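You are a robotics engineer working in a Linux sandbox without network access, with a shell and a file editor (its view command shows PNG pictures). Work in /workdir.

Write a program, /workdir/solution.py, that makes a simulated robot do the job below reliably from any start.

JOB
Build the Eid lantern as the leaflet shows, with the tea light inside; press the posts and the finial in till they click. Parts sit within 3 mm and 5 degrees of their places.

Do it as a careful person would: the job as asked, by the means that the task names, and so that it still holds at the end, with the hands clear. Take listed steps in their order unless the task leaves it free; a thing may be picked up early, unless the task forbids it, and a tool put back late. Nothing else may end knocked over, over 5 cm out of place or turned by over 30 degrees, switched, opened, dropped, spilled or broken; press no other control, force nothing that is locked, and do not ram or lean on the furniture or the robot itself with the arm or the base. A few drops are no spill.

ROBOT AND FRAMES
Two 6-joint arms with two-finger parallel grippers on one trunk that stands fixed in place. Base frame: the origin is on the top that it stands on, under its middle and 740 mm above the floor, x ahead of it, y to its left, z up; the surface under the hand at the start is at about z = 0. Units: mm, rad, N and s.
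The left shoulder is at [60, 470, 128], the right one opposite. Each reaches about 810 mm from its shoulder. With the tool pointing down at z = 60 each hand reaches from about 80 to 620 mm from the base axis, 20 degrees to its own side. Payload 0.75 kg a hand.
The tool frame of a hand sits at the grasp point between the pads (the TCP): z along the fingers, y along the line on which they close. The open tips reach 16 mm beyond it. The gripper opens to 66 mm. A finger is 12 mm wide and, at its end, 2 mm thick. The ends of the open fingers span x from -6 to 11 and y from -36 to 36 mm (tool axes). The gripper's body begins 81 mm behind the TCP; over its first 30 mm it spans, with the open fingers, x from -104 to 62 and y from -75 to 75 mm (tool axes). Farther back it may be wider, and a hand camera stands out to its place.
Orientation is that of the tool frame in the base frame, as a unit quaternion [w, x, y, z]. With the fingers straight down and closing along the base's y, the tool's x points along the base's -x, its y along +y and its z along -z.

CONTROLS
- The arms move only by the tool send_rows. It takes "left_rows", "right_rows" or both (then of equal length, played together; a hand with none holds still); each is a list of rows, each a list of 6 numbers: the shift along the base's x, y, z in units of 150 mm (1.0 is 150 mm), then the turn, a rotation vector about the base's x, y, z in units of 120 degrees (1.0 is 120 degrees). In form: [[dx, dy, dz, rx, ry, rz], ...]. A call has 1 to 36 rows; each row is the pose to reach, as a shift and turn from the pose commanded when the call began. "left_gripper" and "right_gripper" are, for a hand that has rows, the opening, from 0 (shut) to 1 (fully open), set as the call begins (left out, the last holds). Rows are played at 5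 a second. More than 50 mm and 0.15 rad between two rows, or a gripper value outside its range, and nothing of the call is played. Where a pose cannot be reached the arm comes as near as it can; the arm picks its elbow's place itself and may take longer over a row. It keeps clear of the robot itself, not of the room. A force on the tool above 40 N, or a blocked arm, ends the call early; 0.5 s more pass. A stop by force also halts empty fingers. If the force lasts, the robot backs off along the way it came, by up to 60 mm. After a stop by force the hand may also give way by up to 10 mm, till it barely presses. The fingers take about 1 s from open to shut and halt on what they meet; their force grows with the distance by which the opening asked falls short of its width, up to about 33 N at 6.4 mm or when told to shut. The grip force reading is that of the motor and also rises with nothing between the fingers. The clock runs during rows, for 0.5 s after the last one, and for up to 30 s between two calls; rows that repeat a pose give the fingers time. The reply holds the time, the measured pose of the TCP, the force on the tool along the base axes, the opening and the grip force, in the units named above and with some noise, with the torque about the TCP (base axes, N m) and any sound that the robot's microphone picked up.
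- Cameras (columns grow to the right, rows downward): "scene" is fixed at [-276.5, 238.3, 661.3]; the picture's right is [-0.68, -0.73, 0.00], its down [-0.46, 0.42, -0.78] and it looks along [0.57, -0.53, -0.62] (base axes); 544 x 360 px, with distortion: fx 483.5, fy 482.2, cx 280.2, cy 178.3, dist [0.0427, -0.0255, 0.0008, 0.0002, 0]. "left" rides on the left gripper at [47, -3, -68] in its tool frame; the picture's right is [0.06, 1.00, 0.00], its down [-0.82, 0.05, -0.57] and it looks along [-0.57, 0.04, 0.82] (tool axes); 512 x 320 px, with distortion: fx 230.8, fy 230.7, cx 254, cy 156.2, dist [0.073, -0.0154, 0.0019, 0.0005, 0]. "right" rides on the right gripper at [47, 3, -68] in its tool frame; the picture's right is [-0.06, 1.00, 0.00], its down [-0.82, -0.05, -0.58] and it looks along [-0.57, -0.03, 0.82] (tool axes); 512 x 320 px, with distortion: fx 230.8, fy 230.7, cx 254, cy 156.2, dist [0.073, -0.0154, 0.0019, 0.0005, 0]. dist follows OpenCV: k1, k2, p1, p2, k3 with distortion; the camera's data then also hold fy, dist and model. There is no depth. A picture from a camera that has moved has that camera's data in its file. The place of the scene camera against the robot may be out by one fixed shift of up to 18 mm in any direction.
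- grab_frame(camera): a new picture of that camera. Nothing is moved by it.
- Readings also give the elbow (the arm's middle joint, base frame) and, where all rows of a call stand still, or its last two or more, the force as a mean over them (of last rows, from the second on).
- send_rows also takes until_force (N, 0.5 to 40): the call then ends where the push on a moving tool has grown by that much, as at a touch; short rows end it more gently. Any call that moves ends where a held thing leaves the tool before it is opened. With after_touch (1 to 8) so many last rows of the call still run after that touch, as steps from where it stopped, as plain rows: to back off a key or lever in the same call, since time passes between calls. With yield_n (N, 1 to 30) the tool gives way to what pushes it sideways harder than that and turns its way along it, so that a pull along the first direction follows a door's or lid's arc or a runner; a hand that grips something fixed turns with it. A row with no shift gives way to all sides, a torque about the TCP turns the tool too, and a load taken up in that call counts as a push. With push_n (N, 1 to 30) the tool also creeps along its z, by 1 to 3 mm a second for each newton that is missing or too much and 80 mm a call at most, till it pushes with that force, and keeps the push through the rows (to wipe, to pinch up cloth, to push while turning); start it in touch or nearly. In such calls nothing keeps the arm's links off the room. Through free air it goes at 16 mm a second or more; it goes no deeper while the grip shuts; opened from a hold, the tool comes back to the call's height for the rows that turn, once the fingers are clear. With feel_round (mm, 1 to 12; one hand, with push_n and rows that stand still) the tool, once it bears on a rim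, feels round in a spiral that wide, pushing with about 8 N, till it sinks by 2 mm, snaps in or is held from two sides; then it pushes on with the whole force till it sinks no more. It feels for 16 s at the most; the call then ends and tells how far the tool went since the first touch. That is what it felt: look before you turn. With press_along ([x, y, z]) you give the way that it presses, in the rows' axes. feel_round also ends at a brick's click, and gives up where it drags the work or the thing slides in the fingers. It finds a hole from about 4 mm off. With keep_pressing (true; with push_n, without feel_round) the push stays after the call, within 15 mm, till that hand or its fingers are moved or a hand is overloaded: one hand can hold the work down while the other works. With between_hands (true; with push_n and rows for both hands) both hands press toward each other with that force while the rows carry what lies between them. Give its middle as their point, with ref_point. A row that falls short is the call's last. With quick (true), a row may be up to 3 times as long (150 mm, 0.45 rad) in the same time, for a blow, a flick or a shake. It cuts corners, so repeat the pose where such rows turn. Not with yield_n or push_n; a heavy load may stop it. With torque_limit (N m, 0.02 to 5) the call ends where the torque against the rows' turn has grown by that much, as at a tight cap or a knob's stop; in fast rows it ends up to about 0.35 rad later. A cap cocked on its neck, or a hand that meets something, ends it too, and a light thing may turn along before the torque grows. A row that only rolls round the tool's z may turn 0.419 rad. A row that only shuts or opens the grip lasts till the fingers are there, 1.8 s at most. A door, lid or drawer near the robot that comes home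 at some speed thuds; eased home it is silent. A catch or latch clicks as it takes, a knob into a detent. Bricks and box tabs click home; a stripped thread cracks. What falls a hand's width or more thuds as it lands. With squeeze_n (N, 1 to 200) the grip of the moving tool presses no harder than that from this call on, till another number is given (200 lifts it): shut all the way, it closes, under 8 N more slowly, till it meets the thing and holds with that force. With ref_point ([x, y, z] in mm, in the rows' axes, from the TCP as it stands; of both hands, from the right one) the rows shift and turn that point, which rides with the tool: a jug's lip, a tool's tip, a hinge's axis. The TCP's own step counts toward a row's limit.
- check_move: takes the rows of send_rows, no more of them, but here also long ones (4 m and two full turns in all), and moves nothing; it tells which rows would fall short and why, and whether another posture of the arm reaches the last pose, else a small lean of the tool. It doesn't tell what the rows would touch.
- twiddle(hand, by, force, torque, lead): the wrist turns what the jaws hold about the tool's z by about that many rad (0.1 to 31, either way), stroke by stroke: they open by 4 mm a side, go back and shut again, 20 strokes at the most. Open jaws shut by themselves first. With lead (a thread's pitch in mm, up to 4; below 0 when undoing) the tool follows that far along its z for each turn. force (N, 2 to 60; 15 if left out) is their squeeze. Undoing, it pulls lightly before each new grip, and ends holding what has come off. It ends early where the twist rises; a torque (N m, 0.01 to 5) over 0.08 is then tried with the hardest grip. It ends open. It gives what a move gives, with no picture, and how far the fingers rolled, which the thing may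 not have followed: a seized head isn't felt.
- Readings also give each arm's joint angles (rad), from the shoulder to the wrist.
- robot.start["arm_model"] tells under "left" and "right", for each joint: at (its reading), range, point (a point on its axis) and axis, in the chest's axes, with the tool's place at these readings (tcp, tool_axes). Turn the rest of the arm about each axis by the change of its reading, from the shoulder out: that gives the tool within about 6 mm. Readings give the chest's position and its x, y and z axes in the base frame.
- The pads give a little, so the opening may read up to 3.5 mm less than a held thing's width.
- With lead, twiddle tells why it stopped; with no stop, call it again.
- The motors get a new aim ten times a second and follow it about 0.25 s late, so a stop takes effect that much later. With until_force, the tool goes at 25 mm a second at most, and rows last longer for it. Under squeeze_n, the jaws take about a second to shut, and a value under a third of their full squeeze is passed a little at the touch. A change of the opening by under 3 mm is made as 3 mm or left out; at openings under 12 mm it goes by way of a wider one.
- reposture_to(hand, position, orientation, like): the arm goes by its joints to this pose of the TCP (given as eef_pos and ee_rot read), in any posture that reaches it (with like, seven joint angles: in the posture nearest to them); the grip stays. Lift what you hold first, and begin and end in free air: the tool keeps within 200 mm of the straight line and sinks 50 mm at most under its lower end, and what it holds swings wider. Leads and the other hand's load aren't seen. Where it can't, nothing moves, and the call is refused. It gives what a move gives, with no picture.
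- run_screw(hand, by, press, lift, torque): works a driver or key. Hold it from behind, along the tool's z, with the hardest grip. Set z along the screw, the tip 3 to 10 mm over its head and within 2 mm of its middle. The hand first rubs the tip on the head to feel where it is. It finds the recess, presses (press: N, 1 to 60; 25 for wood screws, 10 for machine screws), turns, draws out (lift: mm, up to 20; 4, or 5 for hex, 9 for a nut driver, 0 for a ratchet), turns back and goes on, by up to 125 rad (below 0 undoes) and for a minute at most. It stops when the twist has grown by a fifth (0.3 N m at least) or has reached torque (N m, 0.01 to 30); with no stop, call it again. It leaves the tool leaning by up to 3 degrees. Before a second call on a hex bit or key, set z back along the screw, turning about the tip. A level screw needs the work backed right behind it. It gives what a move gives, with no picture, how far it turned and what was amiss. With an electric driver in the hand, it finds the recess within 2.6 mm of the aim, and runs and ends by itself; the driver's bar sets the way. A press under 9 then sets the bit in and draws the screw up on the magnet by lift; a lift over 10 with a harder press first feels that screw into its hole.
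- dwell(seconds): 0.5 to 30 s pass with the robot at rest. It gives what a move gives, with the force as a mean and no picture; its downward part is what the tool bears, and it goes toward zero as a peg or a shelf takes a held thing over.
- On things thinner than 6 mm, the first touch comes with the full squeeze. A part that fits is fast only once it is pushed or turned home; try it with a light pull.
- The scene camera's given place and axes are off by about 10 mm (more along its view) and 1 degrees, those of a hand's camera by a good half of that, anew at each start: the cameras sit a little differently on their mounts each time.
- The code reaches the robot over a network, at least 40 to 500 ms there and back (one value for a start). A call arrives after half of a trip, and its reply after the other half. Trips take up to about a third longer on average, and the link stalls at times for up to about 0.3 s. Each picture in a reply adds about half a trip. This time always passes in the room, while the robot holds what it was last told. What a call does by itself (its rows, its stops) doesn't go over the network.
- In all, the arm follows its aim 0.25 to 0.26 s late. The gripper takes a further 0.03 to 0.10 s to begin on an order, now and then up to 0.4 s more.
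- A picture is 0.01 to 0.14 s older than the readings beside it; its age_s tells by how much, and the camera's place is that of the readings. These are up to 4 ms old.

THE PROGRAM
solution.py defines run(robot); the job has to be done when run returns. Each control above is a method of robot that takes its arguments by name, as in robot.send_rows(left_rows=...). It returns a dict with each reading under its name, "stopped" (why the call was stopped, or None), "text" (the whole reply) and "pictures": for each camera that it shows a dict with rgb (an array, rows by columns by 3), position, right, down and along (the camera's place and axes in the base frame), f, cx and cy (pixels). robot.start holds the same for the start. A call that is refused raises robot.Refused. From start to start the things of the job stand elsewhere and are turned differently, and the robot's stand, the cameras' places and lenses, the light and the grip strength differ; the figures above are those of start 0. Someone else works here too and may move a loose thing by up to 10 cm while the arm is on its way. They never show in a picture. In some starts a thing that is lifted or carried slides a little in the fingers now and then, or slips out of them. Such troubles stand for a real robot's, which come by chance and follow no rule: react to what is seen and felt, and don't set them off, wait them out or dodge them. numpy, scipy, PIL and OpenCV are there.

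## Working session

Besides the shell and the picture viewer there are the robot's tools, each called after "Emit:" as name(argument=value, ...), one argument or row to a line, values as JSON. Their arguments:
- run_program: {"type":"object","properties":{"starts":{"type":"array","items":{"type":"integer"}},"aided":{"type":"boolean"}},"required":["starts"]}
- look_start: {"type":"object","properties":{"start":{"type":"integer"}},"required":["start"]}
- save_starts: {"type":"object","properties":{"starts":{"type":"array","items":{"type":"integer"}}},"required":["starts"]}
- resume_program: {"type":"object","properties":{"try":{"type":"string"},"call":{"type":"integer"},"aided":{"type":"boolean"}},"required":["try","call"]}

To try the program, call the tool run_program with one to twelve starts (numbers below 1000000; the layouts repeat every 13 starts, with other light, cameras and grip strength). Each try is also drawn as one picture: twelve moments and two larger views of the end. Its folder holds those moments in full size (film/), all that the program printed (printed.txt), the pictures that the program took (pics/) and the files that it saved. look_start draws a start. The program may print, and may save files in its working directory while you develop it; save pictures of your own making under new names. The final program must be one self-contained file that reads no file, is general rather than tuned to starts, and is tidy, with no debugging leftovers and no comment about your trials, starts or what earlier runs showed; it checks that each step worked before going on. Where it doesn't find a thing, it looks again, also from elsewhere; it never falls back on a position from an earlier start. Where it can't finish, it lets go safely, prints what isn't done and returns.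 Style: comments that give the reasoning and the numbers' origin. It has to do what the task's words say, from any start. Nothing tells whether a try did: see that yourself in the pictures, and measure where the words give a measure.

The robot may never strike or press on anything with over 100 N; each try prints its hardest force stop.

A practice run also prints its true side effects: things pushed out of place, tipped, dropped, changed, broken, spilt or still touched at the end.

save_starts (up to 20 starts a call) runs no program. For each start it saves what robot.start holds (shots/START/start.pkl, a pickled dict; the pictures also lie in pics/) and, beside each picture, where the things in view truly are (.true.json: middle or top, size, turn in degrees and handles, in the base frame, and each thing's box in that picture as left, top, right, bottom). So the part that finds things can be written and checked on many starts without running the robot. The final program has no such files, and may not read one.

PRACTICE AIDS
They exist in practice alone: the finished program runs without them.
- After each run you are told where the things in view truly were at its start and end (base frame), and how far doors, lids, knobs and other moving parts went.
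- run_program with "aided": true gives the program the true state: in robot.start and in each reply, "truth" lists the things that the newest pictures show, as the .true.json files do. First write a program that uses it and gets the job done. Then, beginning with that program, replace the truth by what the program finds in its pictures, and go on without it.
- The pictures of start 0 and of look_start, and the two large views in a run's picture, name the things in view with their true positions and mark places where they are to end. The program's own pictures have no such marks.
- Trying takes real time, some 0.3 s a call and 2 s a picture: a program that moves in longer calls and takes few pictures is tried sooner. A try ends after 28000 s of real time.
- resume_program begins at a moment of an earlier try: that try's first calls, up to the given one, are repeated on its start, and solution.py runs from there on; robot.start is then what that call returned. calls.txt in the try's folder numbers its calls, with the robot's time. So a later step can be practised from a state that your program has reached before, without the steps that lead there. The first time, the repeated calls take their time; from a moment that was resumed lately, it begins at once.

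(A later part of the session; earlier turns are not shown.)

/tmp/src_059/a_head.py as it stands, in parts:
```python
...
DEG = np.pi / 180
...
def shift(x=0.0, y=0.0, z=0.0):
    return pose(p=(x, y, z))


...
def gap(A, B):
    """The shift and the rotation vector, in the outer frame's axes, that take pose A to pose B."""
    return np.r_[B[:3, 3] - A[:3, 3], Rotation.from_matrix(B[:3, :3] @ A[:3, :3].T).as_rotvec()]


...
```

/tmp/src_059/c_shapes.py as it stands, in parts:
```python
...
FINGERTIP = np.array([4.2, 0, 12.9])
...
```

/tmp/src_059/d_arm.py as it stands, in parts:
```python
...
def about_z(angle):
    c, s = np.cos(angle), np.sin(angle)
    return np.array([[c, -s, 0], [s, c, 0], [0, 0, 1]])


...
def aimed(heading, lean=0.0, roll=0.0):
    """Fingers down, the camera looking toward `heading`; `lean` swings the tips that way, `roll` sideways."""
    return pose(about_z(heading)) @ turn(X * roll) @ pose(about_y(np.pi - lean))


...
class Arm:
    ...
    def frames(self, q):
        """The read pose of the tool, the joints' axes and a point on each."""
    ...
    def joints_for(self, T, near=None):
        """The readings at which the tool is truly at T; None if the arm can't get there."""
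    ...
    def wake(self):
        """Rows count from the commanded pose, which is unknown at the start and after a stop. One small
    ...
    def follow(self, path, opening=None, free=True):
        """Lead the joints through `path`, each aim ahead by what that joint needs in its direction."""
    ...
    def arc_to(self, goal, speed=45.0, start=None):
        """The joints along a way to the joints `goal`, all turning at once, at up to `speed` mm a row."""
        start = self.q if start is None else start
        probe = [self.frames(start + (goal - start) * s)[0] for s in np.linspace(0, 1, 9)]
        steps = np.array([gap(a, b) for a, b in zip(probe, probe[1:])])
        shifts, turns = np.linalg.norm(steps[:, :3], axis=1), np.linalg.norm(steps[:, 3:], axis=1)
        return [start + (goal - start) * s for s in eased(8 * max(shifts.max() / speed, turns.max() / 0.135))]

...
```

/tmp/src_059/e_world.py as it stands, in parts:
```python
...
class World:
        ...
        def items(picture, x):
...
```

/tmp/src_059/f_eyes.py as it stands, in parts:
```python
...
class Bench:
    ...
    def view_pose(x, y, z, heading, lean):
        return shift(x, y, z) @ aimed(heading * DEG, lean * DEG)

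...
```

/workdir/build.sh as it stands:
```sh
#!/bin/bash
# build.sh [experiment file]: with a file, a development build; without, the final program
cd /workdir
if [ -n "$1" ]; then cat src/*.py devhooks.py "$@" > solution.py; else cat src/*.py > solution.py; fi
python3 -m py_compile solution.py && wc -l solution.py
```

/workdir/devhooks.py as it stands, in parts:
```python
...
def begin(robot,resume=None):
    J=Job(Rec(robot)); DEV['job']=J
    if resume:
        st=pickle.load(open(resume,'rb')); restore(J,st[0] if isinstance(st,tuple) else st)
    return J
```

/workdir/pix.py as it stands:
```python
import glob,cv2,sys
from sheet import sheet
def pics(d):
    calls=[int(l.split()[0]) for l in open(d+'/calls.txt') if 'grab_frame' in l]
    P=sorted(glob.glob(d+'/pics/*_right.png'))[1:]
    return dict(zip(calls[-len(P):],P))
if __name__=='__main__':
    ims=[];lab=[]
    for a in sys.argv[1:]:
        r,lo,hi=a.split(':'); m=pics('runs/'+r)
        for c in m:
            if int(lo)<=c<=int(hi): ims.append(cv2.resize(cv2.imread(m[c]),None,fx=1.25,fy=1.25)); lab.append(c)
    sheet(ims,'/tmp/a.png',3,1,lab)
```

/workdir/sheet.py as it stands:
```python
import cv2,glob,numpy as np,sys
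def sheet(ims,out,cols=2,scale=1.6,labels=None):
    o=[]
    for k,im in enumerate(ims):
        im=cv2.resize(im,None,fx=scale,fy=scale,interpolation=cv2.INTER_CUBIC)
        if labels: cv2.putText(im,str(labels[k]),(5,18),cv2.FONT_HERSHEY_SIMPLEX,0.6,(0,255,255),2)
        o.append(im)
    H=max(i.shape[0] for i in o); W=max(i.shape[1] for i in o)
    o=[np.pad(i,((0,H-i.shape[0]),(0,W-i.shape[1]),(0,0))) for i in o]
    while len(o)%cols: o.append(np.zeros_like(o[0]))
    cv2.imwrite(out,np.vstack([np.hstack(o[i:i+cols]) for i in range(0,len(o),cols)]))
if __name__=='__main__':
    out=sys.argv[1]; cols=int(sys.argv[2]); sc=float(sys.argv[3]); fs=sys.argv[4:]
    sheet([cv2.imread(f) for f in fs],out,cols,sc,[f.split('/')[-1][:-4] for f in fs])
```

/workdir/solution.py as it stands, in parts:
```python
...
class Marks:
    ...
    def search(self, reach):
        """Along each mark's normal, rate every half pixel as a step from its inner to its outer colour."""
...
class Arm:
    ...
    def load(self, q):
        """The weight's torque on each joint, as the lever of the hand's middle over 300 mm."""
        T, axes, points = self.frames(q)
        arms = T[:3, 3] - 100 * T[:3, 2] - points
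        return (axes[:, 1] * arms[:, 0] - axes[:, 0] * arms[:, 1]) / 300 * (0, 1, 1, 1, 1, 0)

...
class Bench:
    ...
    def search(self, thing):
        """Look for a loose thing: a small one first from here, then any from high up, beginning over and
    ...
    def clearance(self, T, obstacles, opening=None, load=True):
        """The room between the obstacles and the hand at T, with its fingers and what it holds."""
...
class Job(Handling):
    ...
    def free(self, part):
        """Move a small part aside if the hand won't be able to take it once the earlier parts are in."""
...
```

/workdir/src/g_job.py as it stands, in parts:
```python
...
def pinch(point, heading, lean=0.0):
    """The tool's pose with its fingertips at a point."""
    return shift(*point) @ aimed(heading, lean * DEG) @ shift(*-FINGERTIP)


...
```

```bash
cd /workdir && grep -n "out of reach" runs/063_start3007/log.txt | cut -c1-420; echo; awk '/checkpoint 12/{f=1} f' runs/063_start3007/log.txt | head -90 | cut -c1-220
```

```text
12: 13   39.2 travel   tool [ 203.9 -488.2   71.3] F [ 1.9 -0.3 -1.1] o26.9 out of reach right hand out of reach, approached as far as the arm can: row 18 (row 18: the arm would meet the robot's body; short by 5.0 mm and 0.017 rad)
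13:   !! Trouble the arm was stopped on its way (out of reach)
20: 17   54.4 straight tool [ 198.  -494.5   51.4] F [0.  0.3 1.7] o26.9 out of reach right hand out of reach, approached as far as the arm can: row 3 (row 3: the arm would meet the robot's body; short by 6.0 mm and 0.0 rad)
430:365  722.1 straight tool [ 186.3 -484.1   26.5] F [ 0.9 -0.4  1.1] o26.9 out of reach right hand out of reach, approached as far as the arm can: row 1 (row 1: the arm would meet the robot's body; short by 7.0 mm and 0.0 rad)
433:368  732.4 straight tool [ 187.8 -471.8   33.4] F [0.8 0.6 1.1] o26.9 out of reach right hand out of reach, approached as far as the arm can: row 5 (row 5: the arm would meet the robot's body; short by 4.0 mm and 0.0 rad)
436:371  737.4 straight tool [ 193.6 -470.9   44.7] F [-0.8  0.4  1.1] o26.9 out of reach right hand out of reach, approached as far as the arm can: row 4 (row 4: the arm would meet the robot's body; short by 13.0 mm and 0.0 rad)
439:372  743.5 travel   tool [ 189.7 -470.6   43.4] F [-0.8  0.9  0.2] o0.0 out of reach right hand out of reach, approached as far as the arm can: row 2 (row 2: the arm would meet the robot's body; short by 3.0 mm and 0.07 rad)
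440:   !! Trouble the arm was stopped on its way (out of reach)
442:373  750.3 travel   tool [ 169.7 -462.5   43.4] F [-1.6  0.4  0.3] o0.0 out of reach right hand out of reach, approached as far as the arm can: row 6 (row 6: the arm would meet the robot's body; short by 4.0 mm and 0.14 rad)
443:   !! Trouble the arm was stopped on its way (out of reach)
448:377  758.8 inch     tool [ 170.7 -451.4   17.3] F [ 0.  -0.2  1.1] o0.0 out of reach right hand out of reach, approached as far as the arm can: row 1 (row 1: the arm would meet the robot's body; short by 3.0 mm and 0.0 rad)

== checkpoint 12 call 448 t 910.4
449  914.0 rise     tool [ 174.  -196.6  334.6] F [-0.4 -1.8 -2.6] o35.8  
```

View /tmp/a.png

```text
read_image /tmp/a.png failed: ret.returncode=1, ret.stderr=b'convert: the picture is 1920x4400 pixels; each side may be at most 4096\n'
```

```bash
cd /workdir && for d in runs/0[45][0-9]_start* runs/06*_start*; do s=${d##*start}; if [ $((s % 13)) = 4 ]; then echo "$d calls $(grep -c . $d/calls.txt) $(head -1 $d/printed.txt | cut -c1-80) oor $(grep -c 'out of reach' $d/log.txt 2>/dev/null)"; fi; done; echo; grep -l "out of reach" runs/0[456]*/log.txt; grep -c check_move *.py src/*.py | grep -v ":0"; python3 pix.py 062_start3011:330:476; python3 -c "
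import cv2; im=cv2.imread('/tmp/a.png'); print(im.shape); cv2.imwrite('/tmp/a.png',cv2.resize(im,None,fx=0.75,fy=0.75,interpolation=cv2.INTER_AREA))"
```

```text
runs/044_start43 calls 436 The lantern is built. oor 1
runs/048_start43 calls 445 built oor 0
runs/049_start56 calls 946 Stopped: the tea light does not go into its place. Not in place: tea light, purp oor 2
runs/050_start56 calls 394 The lantern is built. oor 0
runs/050_start69 calls 432 The lantern is built. oor 0
runs/053_start82 calls 386 The lantern is built. oor 0
runs/054_start69 calls 397 The lantern is built. oor 0
runs/055_start1005 calls 412 The lantern is built. oor 
runs/056_start95 calls 447 The lantern is built. oor 10
runs/057_start108 calls 181 Stopped: there is no free way to [ 332. -615.   53.]. Not in place: tea light, p oor 0
runs/058_start108 calls 353 The lantern is built. oor 0
runs/059_start2006 calls 381 The lantern is built. oor 
runs/061_start121 calls 391 The lantern is built. oor 0
runs/062_start3007 calls 349 Stopped: the hand finds no way to take the finial. Not in place: finial. oor 
runs/063_start3007 calls 449 The lantern is built. oor 11

runs/044_start43/log.txt
runs/049_start56/log.txt
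runs/051_start77/log.txt
runs/056_start95/log.txt
runs/063_start3007/log.txt
(4000, 1920, 3)
```

View /tmp/a.png

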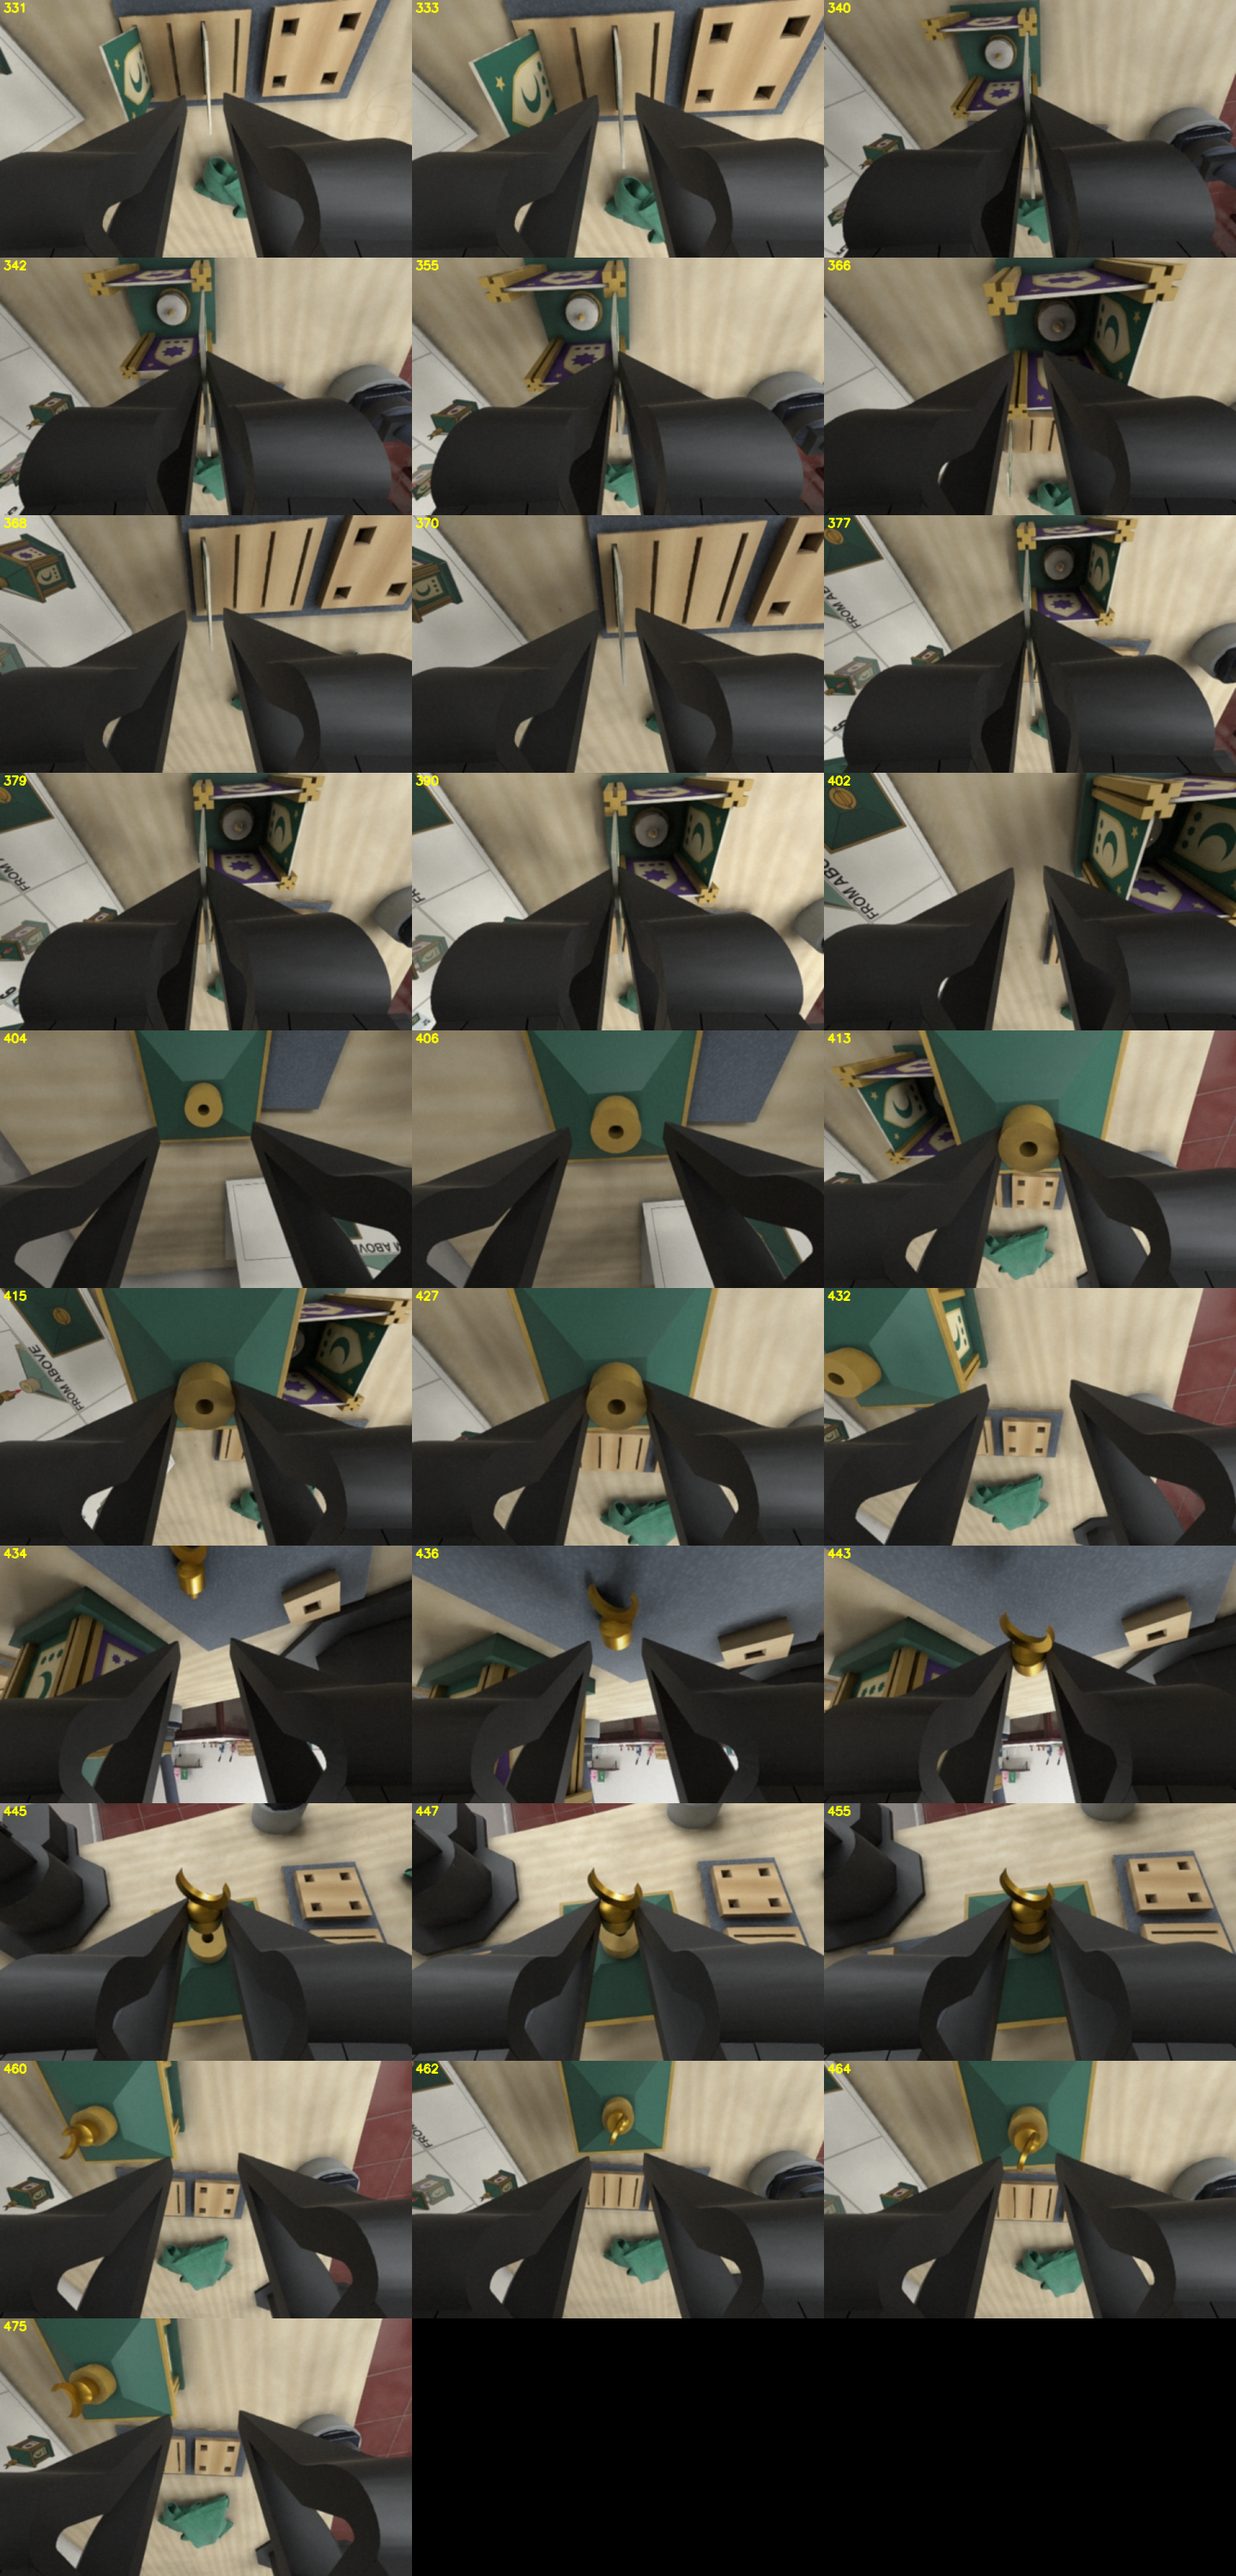

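```bash
cd /workdir && python3 - <<'E'
import cv2
from pix import pics
from sheet import sheet
m=pics('runs/062_start3011')
c=[k for k in m if 13<=k<330]
print(c)
sheet([cv2.resize(cv2.imread(m[k]),None,fx=0.62,fy=0.62,interpolation=cv2.INTER_AREA) for k in c],'/tmp/a.png',6,1,c)
E
```

```text
[14, 16, 23, 33, 34, 37, 39, 41, 49, 51, 60, 62, 69, 71, 79, 85, 87, 95, 97, 106, 113, 115, 122, 124, 133, 140, 142, 153, 155, 157, 159, 160, 163, 165, 167, 169, 171, 173, 181, 190, 192, 199, 209, 211, 218, 220, 229, 235, 237, 244, 246, 253, 258, 260, 262, 269, 271, 282, 294, 296, 298, 305, 307, 318, 329]
```

View /tmp/a.png

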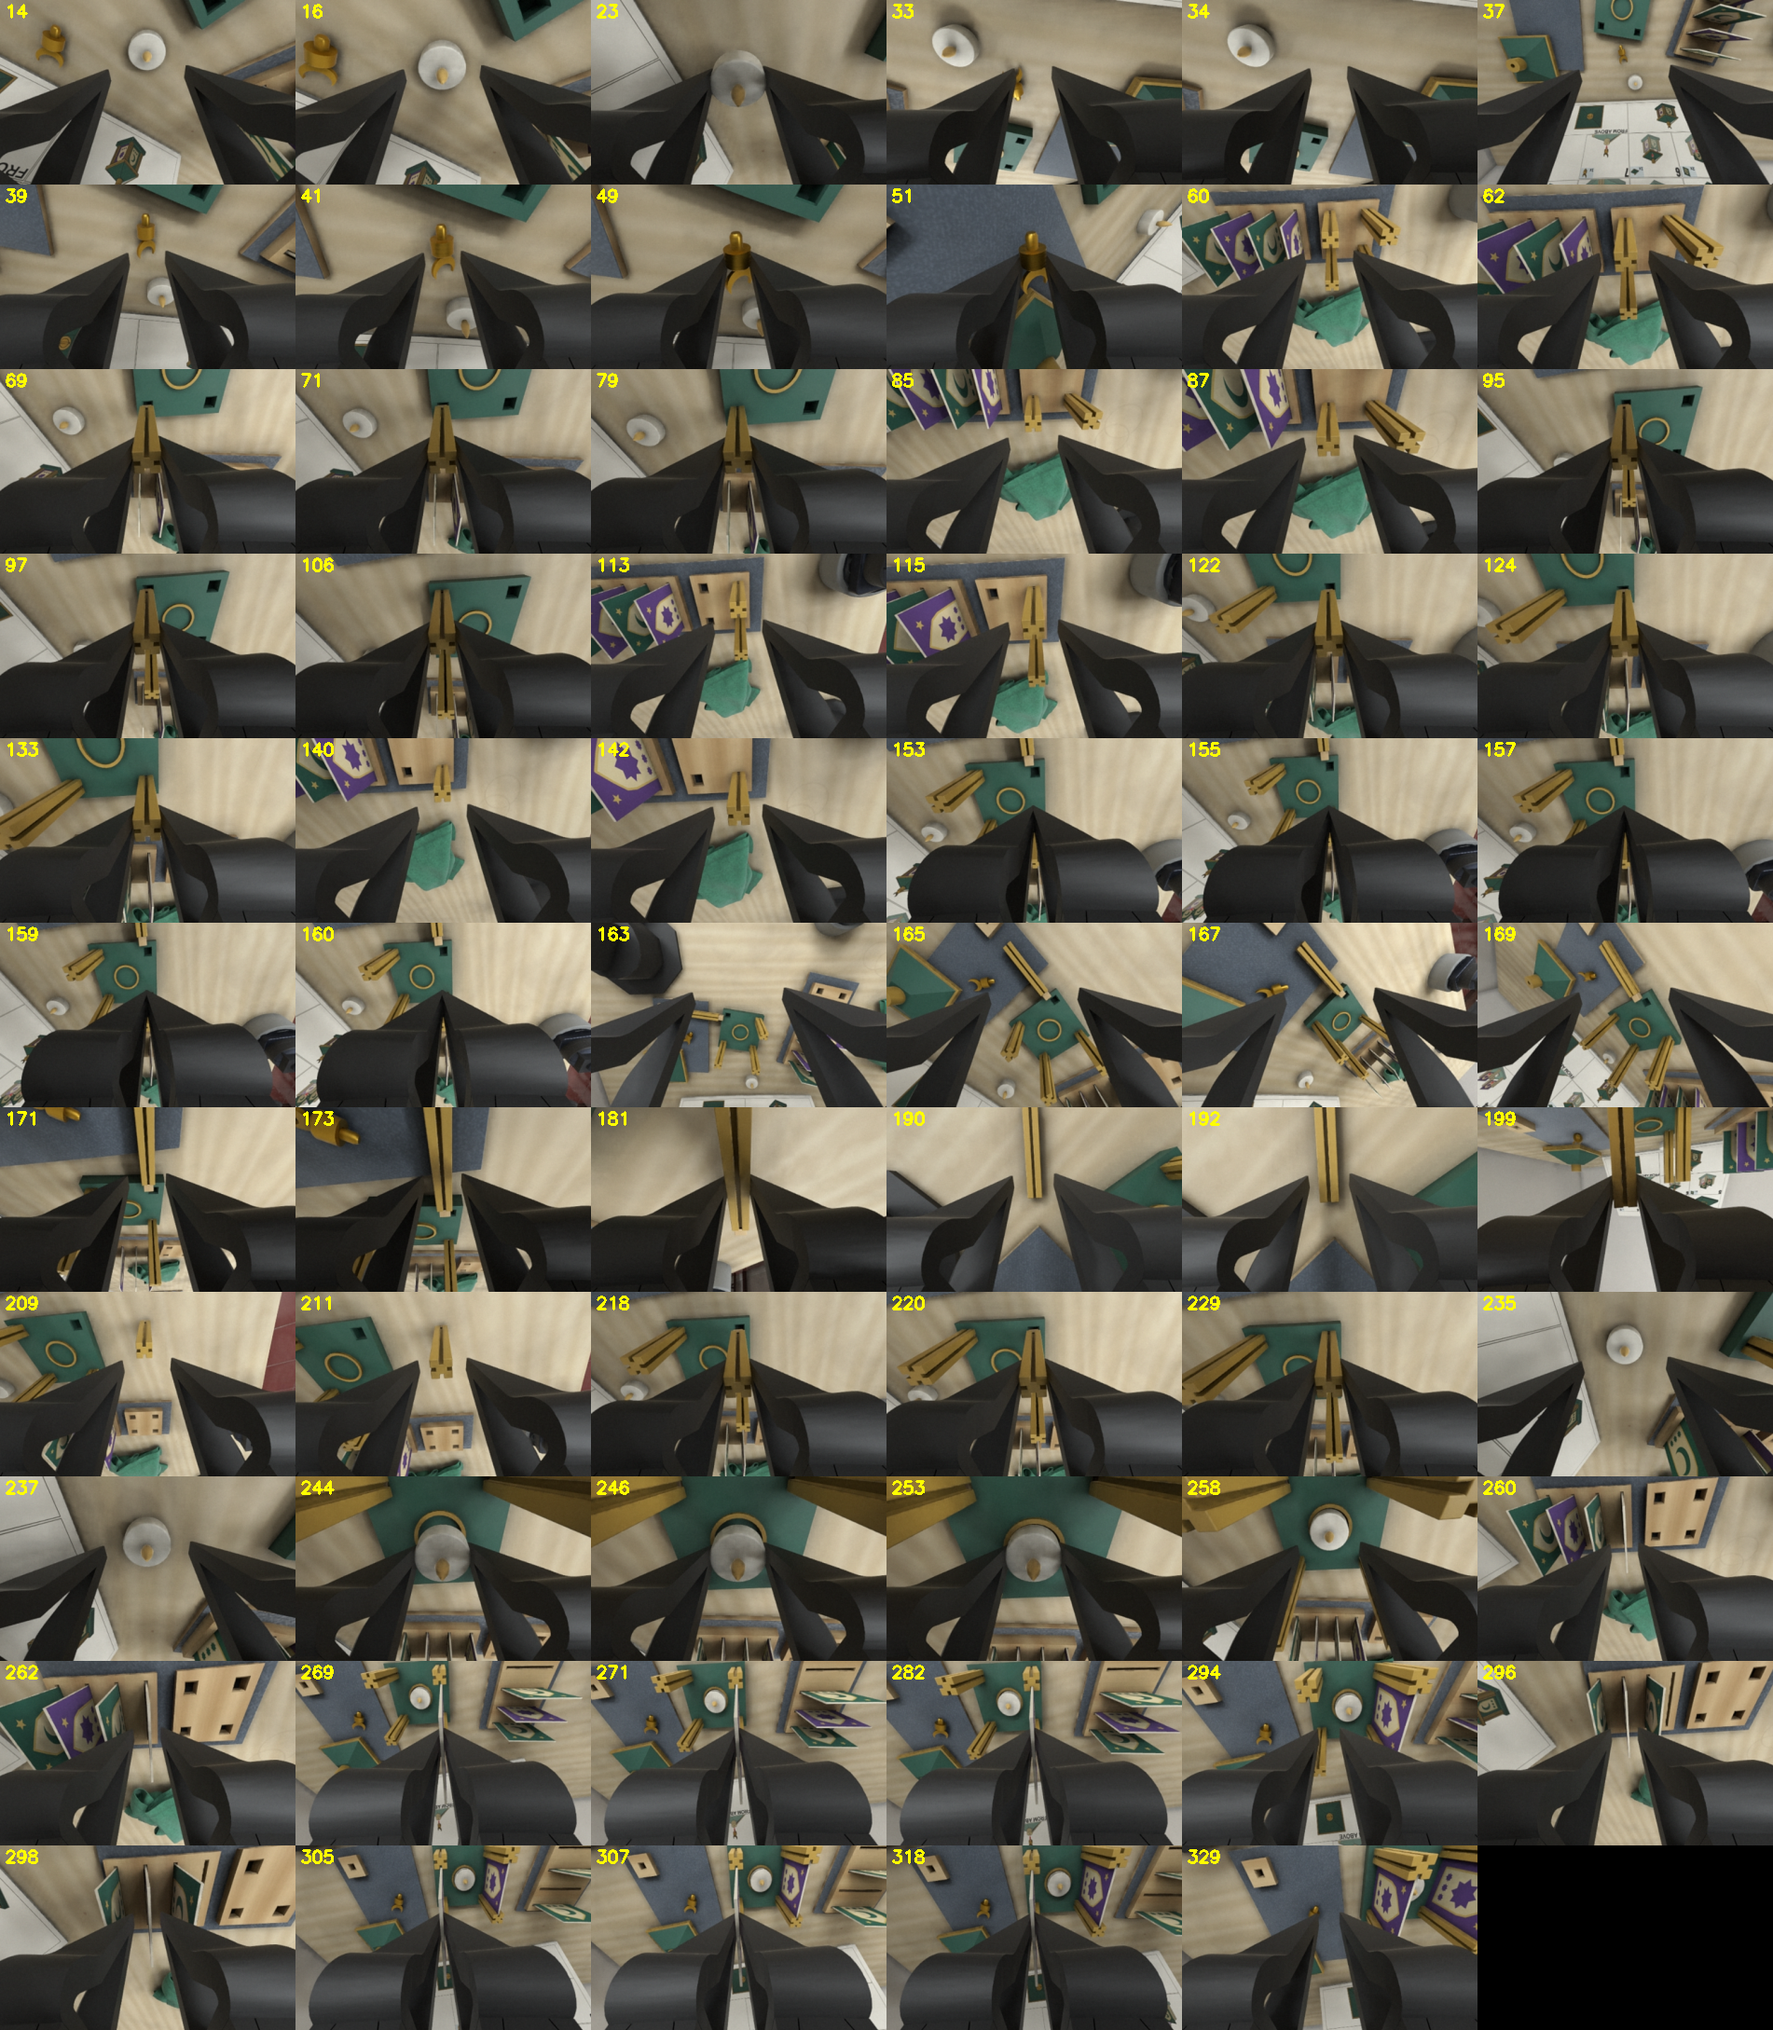

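```bash
cd /workdir && cat > x_check.py <<'E'
def run(robot):
    J=begin(robot); arm=J.arm; R=J.robot
    arm.follow(arm.arc_to(arm.joints_for(J.view_pose(300,-450,200,0,0))),27); arm.wake()
    def rows(Ts):
        b=arm.frames(arm.aim)[0]
        return [(gap(b,T)/np.repeat([150,120*DEG],3)).tolist() for T in Ts]
    for Ts in ([pinch((250,-470,20),0)],[pinch((190,-470,20),0)],[pinch((170,-470,20),0),pinch((250,-470,20),0),pinch((150,-470,20),0),pinch((150,-470,20),0,-30)],
               [pinch((150,-470,20),1.5,0)],[pinch((x,-470,20),0,0) for x in range(260,120,-5)]):
        t=time.time(); r=robot.check_move(right_rows=rows(Ts)); print(round(time.time()-t,2),{k:v for k,v in r.items() if k!='pictures'}); print()
    print(robot.start['arm_model']['right'])
E
./build.sh x_check.py
```

```text
2269 solution.py
```

Emit:
run_program(
  starts=[3007],
  aided=true,
)

```text
start 3007: the program ran to its end; ended at 6 s after 7 calls; force stops 0; side effects: none; picture: runs/064_start3007/film.png
truly, at the start (base frame, mm): lantern base middle [281.0, -191.0, 11.0], turned 177.0 degrees; green lantern panel middle [462.0, -46.0, 57.0], turned -96.0 degrees; purple lantern panel middle [428.0, -43.0, 57.0], turned -96.0 degrees; purple lantern panel middle [360.0, -36.0, 57.0], turned -96.0 degrees; green lantern panel middle [394.0, -40.0, 57.0], turned -96.0 degrees; battery tea light middle [349.0, -537.0, 18.0], turned -109.0 degrees; lantern roof middle [376.0, -325.0, 39.0], turned -88.0 degrees; lantern post middle [258.0, 2.0, 65.0], turned -96.0 degrees; lantern post middle [252.0, -54.0, 65.0], turned -96.0 degrees; lantern post middle [312.0, -4.0, 65.0], turned -96.0 degrees; lantern post middle [307.0, -59.0, 65.0], turned -96.0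 degrees; crescent finial middle [203.0, -482.0, 9.0], turned 40.0 degrees; lantern parts board middle [325.0, -405.0, 10.0], turned -90.0 degrees; lantern leaflet middle [612.0, -211.0, 133.0], turned -92.0 degrees; lantern parts rack middle [349.0, -35.0, 11.0], turned -96.0 degrees; green t-shirt middle [304.0, 208.0, 23.0], its own corners (two of the hem, then the upper outer ends) [[215.0, 188.0, 2.0], [285.0, 129.0, 15.0], [359.0, 120.0, 11.0], [269.0, 309.0, 1.0]], the middle of its top edge [411.0, 175.0, 14.0], 24% lying open
truly, at the end (base frame, mm): lantern base middle [281.0, -191.0, 11.0], turned 177.0 degrees; green lantern panel middle [462.0, -46.0, 57.0], turned -96.0 degrees; purple lantern panel middle [428.0, -43.0, 57.0], turned -96.0 degrees; purple lantern panel middle [360.0, -36.0, 57.0], turned -96.0 degrees; green lantern panel middle [394.0, -40.0, 57.0], turned -96.0 degrees; battery tea light middle [349.0, -537.0, 18.0], turned -109.0 degrees; lantern roof middle [376.0, -325.0, 39.0], turned -88.0 degrees; lantern post middle [258.0, 2.0, 65.0], turned -96.0 degrees; lantern post middle [252.0, -54.0, 65.0], turned -96.0 degrees; lantern post middle [312.0, -4.0, 65.0], turned -96.0 degrees; lantern post middle [307.0, -59.0, 65.0], turned -96.0 degrees; crescent finial middle [203.0, -482.0, 9.0], turned 40.0 degrees; lantern parts board middle [325.0, -405.0, 10.0], turned -90.0 degrees; lantern leaflet middle [612.0, -211.0, 133.0], turned -92.0 degrees; green t-shirt middle [304.0, 208.0, 23.0], its own corners (two of the hem, then the upper outer ends) [[215.0, 188.0, 2.0], [285.0, 129.0, 15.0], [359.0, 120.0, 11.0], [269.0, 309.0, 1.0]], the middle of its top edge [411.0, 175.0, 14.0], 24% lying open
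 {'name': 'green lantern panel', 'centre': [394.0, -40.0, 57.0], 'size': [75.0, 2.0, 97.0], 'yaw': -96.0, 'tilt': 2, 'foot_top_z': [8.0, 105.0]}, {'name': 'battery tea light', 'centre': [349.0, -537.0, 18.0], 'size': [38.0, 38.0, 36.0], 'yaw': -109.0, 'tilt': 0, 'foot_top_z': [0.0, 36.0]}, {'name': 'lantern roof', 'centre': [376.0, -325.0, 39.0], 'size': [114.0, 114.0, 62.0], 'yaw': -88.0, 'tilt': 8, 'foot_top_z': [0.0, 77.0]}, {'name': 'lantern post', 'centre': [258.0, 2.0, 65.0], 'size': [16.0, 16.0, 112.0], 'yaw': -96.0, 'tilt': 0, 'foot_top_z': [9.0, 121.0]}, {'name': 'lantern post', 'centre': [252.0, -54.0, 65.0], 'size': [16.0, 16.0, 112.0], 'yaw': -96.0, 'tilt': 0, 'foot_top_z': [9.0, 121.0]}, {'name': 'lantern post', 'centre': [312.0, -4.0, 65.0], 'size': [16.0, 16.0, 112.0], 'yaw': -96.0, 'tilt': 0, 'foot_top_z': [9.0, 121.0]}, {'name': 'lantern post', 'centre': [307.0, -59.0, 65.0], 'size': [16.0, 16.0, 112.0], 'yaw': -96.0, 'tilt': 0, 'foot_top_z': [9.0, 121.0]}, {'name': 'crescent finial', 'centre': [203.0, -482.0, 9.0], 'size': [23.0, 18.0, 45.0], 'yaw': 40.0, 'tilt': 92, 'foot_top_z': [-3.0, 20.0]}, {'name': 'lantern parts board', 'centre': [325.0, -405.0, 10.0], 'size': [150.0, 230.0, 20.0], 'yaw': -90.0, 'tilt': 0, 'foot_top_z': [0.0, 20.0]}, {'name': 'lantern leaflet', 'centre': [612.0, -211.0, 133.0], 'size': [420.0, 193.0, 265.0], 'yaw': -92.0, 'tilt': 0, 'foot_top_z': [0.0, 265.0]}, {'name': 'green t-shirt', 'centre': [304.0, 208.0, 23.0], 'corners': [[206.0, 131.0, 14.0], [359.0, 108.0, 23.0], [409.0, 200.0, 2.0], [263.0, 321.0, 5.0]], 'top_z': 60.0, 'own_corners': [[215.0, 188.0, 2.0], [285.0, 129.0, 15.0], [359.0, 120.0, 11.0], [269.0, 309.0, 1.0]], 'lies_open': 0.24, 'neck': [411.0, 175.0, 14.0]}]}

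{'at': [0.3091, -0.09599, 0.0, 1.54968, 0.0007, 1.70798, 0.30631], 'range': [[-3.05433, 3.05433], [-1.81514, 1.22173], [0.0, 0.0], [0.03491, 3.10669], [-3.05433, 3.05433], [-1.8326, 2.19911], [-3.05433, 3.05433]], 'point': [[60.0, -470.0, -48.0], [60.0, -470.0, 0.0], [60.0, -470.0, 0.0], [89.1, -460.7, 304.4], [278.3, -400.3, 327.7], [372.9, -370.1, 339.4], [370.9, -370.7, 234.7]], 'axis': [[0.0, 0.0, 1.0], [-0.3042, 0.9526, 0.0], [0.0, 0.0, 0.0], [-0.3042, 0.9526, 0.0], [0.9461, 0.3021, 0.1169], [-0.3043, 0.9526, 0.0006], [-0.0193, -0.0055, -0.9998]], 'slides': [False, False, False, False, False, False, False], 'tcp': [369.1, -371.2, 139.7], 'tool_axes': [[-0.9998, -0.002, 0.0185], [-0.0021, 1.0, -0.0055], [-0.0185, -0.0055, -0.9998]]}
```

```bash
cd /workdir && cp /tmp/cand_062.py solution.py; sed -e "s/'truth'.*//" runs/064_start3007/printed.txt | cut -c1-1800
```

```text
0.26 {'stopped': None, 'text': 'every row is in reach', 'every row is in reach': '', 

0.26 {'stopped': None, 'text': "right hand would fall short: row 1 (row 1: the arm would meet the robot's body; short by 8.0 mm and 0.0 rad; no clear posture reaches the last pose from here; it does with the tool turned by [-0.192, 0.192, 0.0] rad about the base axes)", 'right hand would fall short': "row 1 (row 1: the arm would meet the robot's body; short by 8.0 mm and 0.0 rad; no clear posture reaches the last pose from here; it does with the tool turned by [-0.192, 0.192, 0.0] rad about the base axes)", 

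0.31 {'stopped': None, 'text': "right hand would fall short: row 1, 3, 4 (row 1: the arm would meet the robot's body; short by 28.0 mm and 0.0 rad; no clear posture reaches the last pose from here)", 'right hand would fall short': "row 1, 3, 4 (row 1: the arm would meet the robot's body; short by 28.0 mm and 0.0 rad; no clear posture reaches the last pose from here)", 

0.34 {'stopped': None, 'text': "right hand would fall short: row 1 (row 1: the arm would meet the robot's body; short by 66.0 mm and 0.419 rad; no clear posture reaches the last pose from here)", 'right hand would fall short': "row 1 (row 1: the arm would meet the robot's body; short by 66.0 mm and 0.419 rad; no clear posture reaches the last pose from here)", 

0.4 {'stopped': None, 'text': "right hand would fall short: row 15, 16, 17, 18, 19, 20, 21, 22, 23, 24, 25, 26, 27, 28 (row 15: the arm would meet the robot's body; short by 6.0 mm and 0.0 rad; no clear posture reaches the last pose from here)", 'right hand would fall short': "row 15, 16, 17, 18, 19, 20, 21, 22, 23, 24, 25, 26, 27, 28 (row 15: the arm would meet the robot's body; short by 6.0 mm and 0.0 rad; no clear posture reaches the last pose from here)", 

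{'at': [0.3091, -0.09599, 0.0, 1.54968, 0.0007, 1.70798, 0.30631], 'range': [[-3.05433, 3.05433], [-1.81514, 1.22173], [0.0, 0.0], [0.03491, 3.10669], [-3.05433, 3.05433], [-1.8326, 2.19911], [-3.05433, 3.05433]], 'point': [[60.0, -470.0, -48.0], [60.0, -470.0, 0.0], [60.0, -470.0, 0.0], [89.1, -460.7, 304.4], [278.3, -400.3, 327.7], [372.9, -370.1, 339.4], [370.9, -370.7, 234.7]], 'axis': [[0.0, 0.0, 1.0], [-0.3042, 0.9526, 0.0], [0.0, 0.0, 0.0], [-0.3042, 0.9526, 0.0], [0.9461, 0.3021, 0.1169], [-0.3043, 0.9526, 0.0006], [-0.0193, -0.0055, -0.9998]], 'slides': [False, False, False, False, False, False, False], 'tcp': [369.1, -371.2, 139.7], 'tool_axes': [[-0.9998, -0.002, 0.0185], [-0.0021, 1.0, -0.0055], [-0.0185, -0.0055, -0.9998]]}
```

```bash
cd /workdir && cat > x_check.py <<'E'
import re
def run(robot):
    J=begin(robot); arm=J.arm; R=J.robot
    arm.follow(arm.arc_to(arm.joints_for(J.view_pose(330,-470,120,0,0))),27); arm.wake()
    def rows(Ts):
        b=arm.frames(arm.aim)[0]
        return [(gap(b,T)/np.repeat([150,120*DEG],3)).tolist() for T in Ts]
    rng=np.random.default_rng(0); out=[]
    while len(out)<900:
        az=rng.uniform(-50,100)*DEG; heading=rng.uniform(-175,175)*DEG; lean=rng.uniform(-45,45)*DEG; roll=rng.choice([0,1])*rng.uniform(-42,42)*DEG; z=rng.choice([5,10,30,60,90])
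        way=about_z(az)[:,0]; hand=aimed(heading+az,lean,roll)@shift(*-FINGERTIP)
        Ts=[shift(*(arm.shoulder*(1,1,0)+way*r+z*Z))@hand for r in np.arange(300,86,-6)]
        qs=[arm.joints_for(T) for T in Ts]
        n=next((i for i,q in enumerate(qs) if q is None),len(qs))
        if n<8: continue
        Ts=Ts[:n]
        try: r=robot.check_move(right_rows=rows(Ts))
        except robot.Refused as e: print(e); continue
        out.append(dict(az=az,heading=heading,lean=lean,roll=roll,z=z,Ts=Ts,qs=qs[:n],text=r['text']))
    pickle.dump(out,open('checks.pkl','wb'))
E
./build.sh x_check.py
```

```text
2279 solution.py
```

Emit:
run_program(
  starts=[3007],
  aided=true,
)

```text
start 3007: the program ran to its end; ended at 449 s after 902 calls; force stops 0; side effects: none; picture: runs/065_start3007/film.png
truly, at the start (base frame, mm): lantern base middle [281.0, -191.0, 11.0], turned 177.0 degrees; green lantern panel middle [462.0, -46.0, 57.0], turned -96.0 degrees; purple lantern panel middle [428.0, -43.0, 57.0], turned -96.0 degrees; purple lantern panel middle [360.0, -36.0, 57.0], turned -96.0 degrees; green lantern panel middle [394.0, -40.0, 57.0], turned -96.0 degrees; battery tea light middle [349.0, -537.0, 18.0], turned -109.0 degrees; lantern roof middle [376.0, -325.0, 39.0], turned -88.0 degrees; lantern post middle [258.0, 2.0, 65.0], turned -96.0 degrees; lantern post middle [252.0, -54.0, 65.0], turned -96.0 degrees; lantern post middle [312.0, -4.0, 65.0], turned -96.0 degrees; lantern post middle [307.0, -59.0, 65.0], turned -96.0 degrees; crescent finial middle [203.0, -482.0, 9.0], turned 40.0 degrees; lantern parts board middle [325.0, -405.0, 10.0], turned -90.0 degrees; lantern leaflet middle [612.0, -211.0, 133.0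], turned -92.0 degrees; lantern parts rack middle [349.0, -35.0, 11.0], turned -96.0 degrees; green t-shirt middle [304.0, 208.0, 23.0], its own corners (two of the hem, then the upper outer ends) [[215.0, 188.0, 2.0], [285.0, 129.0, 15.0], [359.0, 120.0, 11.0], [269.0, 309.0, 1.0]], the middle of its top edge [411.0, 175.0, 14.0], 24% lying open
truly, at the end (base frame, mm): lantern base middle [281.0, -191.0, 11.0], turned 177.0 degrees; green lantern panel middle [462.0, -46.0, 57.0], turned -96.0 degrees; purple lantern panel middle [428.0, -43.0, 57.0], turned -96.0 degrees; purple lantern panel middle [360.0, -36.0, 57.0], turned -96.0 degrees; green lantern panel middle [394.0, -40.0, 57.0], turned -96.0 degrees; battery tea light middle [349.0, -537.0, 18.0], turned -109.0 degrees; lantern roof middle [376.0, -325.0, 39.0], turned -88.0 degrees; lantern post middle [258.0, 2.0, 65.0], turned -96.0 degrees; lantern post middle [252.0, -54.0, 65.0], turned -96.0 degrees; lantern post middle [312.0, -4.0, 65.0], turned -96.0 degrees; lantern post middle [307.0, -59.0, 65.0], turned -96.0 degrees; crescent finial middle [203.0, -482.0, 9.0], turned 40.0 degrees; lantern parts board middle [325.0, -405.0, 10.0], turned -90.0 degrees; lantern leaflet middle [612.0, -211.0, 133.0], turned -92.0 degrees; green t-shirt middle [304.0, 208.0, 23.0], its own corners (two of the hem, then the upper outer ends) [[215.0, 188.0, 2.0], [285.0, 129.0, 15.0], [359.0, 120.0, 11.0], [269.0, 309.0, 1.0]], the middle of its top edge [411.0, 175.0, 14.0], 24% lying open
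```

```bash
cd /workdir && cp /tmp/cand_062.py solution.py; cp solution.py sol_mod.py; ls; cat > selfcol.py <<'E'
import pickle,re,glob,collections
import numpy as np
from sol_mod import *
st=pickle.load(open(sorted(glob.glob('shots/*/start.pkl'))[0],'rb'))
class R: start=st
J=Job(R()); arm=J.arm
D=pickle.load(open('runs/065_start3007/checks.pkl','rb'))
why=collections.Counter(); B=[]; free=[]
for d in D:
    m=re.search(r'fall short: row ([\d, ]+) \(row (\d+): ([^;]*); short by ([\d.]+) mm and ([\d.]+) rad',d['text'])
    if not m: why[d['text'][:40]]+=1; d['k']=None; free.append(d); continue
    d['k']=int(m[2])-1; d['why']=m[3]; d['mm']=float(m[4]); d['rad']=float(m[5]); why[m[3]+(' first' if d['k']==0 else '')]+=1
    if d['k']>0 and 'body' in m[3]: B.append(d)
if __name__=='__main__':
    print(why)
    c=np.array([J.clearance(d['Ts'][d['k']],J.fixtures,27) for d in B])
    c=c[c>-90]
    print(np.percentile(c,[0,5,25,50,75,95,100]))
    print(np.percentile([d['mm'] for d in B],[0,5,25,50,75,95,100]),np.percentile([d['rad'] for d in B],[0,5,25,50,75,95,100]))
    import matplotlib; matplotlib.use('Agg')
E
python3 selfcol.py
```

```text
__pycache__
build.sh
dev.py
devhooks.py
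ed.py
ev.sh
geofit.py
kin.py
layouts.py
m_base.py
m_common.py
m_finger.py
m_joint.py
m_joint2.py
m_joint3.py
m_joint4.py
m_kin.py
m_lag.py
m_rack.py
m_roof.py
mc.py
mc2.py
pics
pix.py
plot.py
relook.py
res.sh
runs
sheet.py
shots
slides.py
sol_mod.py
solution.py
src
start0
t1.py
t10.py
t11.py
t12.py
t13.py
t14.py
t15.py
t16.py
t17.py
t2.py
t3.py
t4.py
t5.py
t6.py
t7.py
t8.py
t9.py
t_click.py
t_cover.py
t_d.py
t_dir.py
t_err.py
t_f2.py
t_f3.py
t_f4.py
t_f5.py
t_fall.py
t_fin.py
t_fin2.py
t_find.py
t_fs.py
t_guard.py
t_lean.py
t_mount.py
t_mount2.py
t_mount3.py
t_p.py
t_p2.py
t_rough.py
t_sh.py
t_sl.py
t_stand.py
t_stand2.py
t_tl.py
t_tl2.py
t_up.py
t_wall.py
t_wall2.py
t_wall3.py
t_wall4.py
tmp
x_all.py
x_check.py
x_drop.py
x_fall.py
x_fg.py
x_fin.py
x_joint.py
x_only.py
x_pan.py
x_pdrop.py
x_pdrop2.py
x_pfall.py
x_pop.py
x_posts.py
x_press.py
x_res.py
x_roof.py
x_roof2.py
x_survey.py
x_t.py
x_tea.py
Counter({"the arm would meet the robot's body": 769, 'joint 6 at its end (1 is at the shoulder) first': 100, 'every row is in reach': 19, "the arm would meet the robot's body first": 10, "the arm can't take that pose from this posture first": 1, 'joint 4 at its end (1 is at the shoulder) first': 1})
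[-51.05718754 -33.94742368 -15.78886622  -8.80691361   1.3976087
  17.85712335  33.05819822]
[ 3.  3.  4.  6.  8.  9. 10.] [0. 0. 0. 0. 0. 0. 0.]Traceback (most recent call last):
  File "/workdir/selfcol.py", line 20, in <module>
    import matplotlib; matplotlib.use('Agg')
    ^^^^^^^^^^^^^^^^^
ModuleNotFoundError: No module named 'matplotlib'
```

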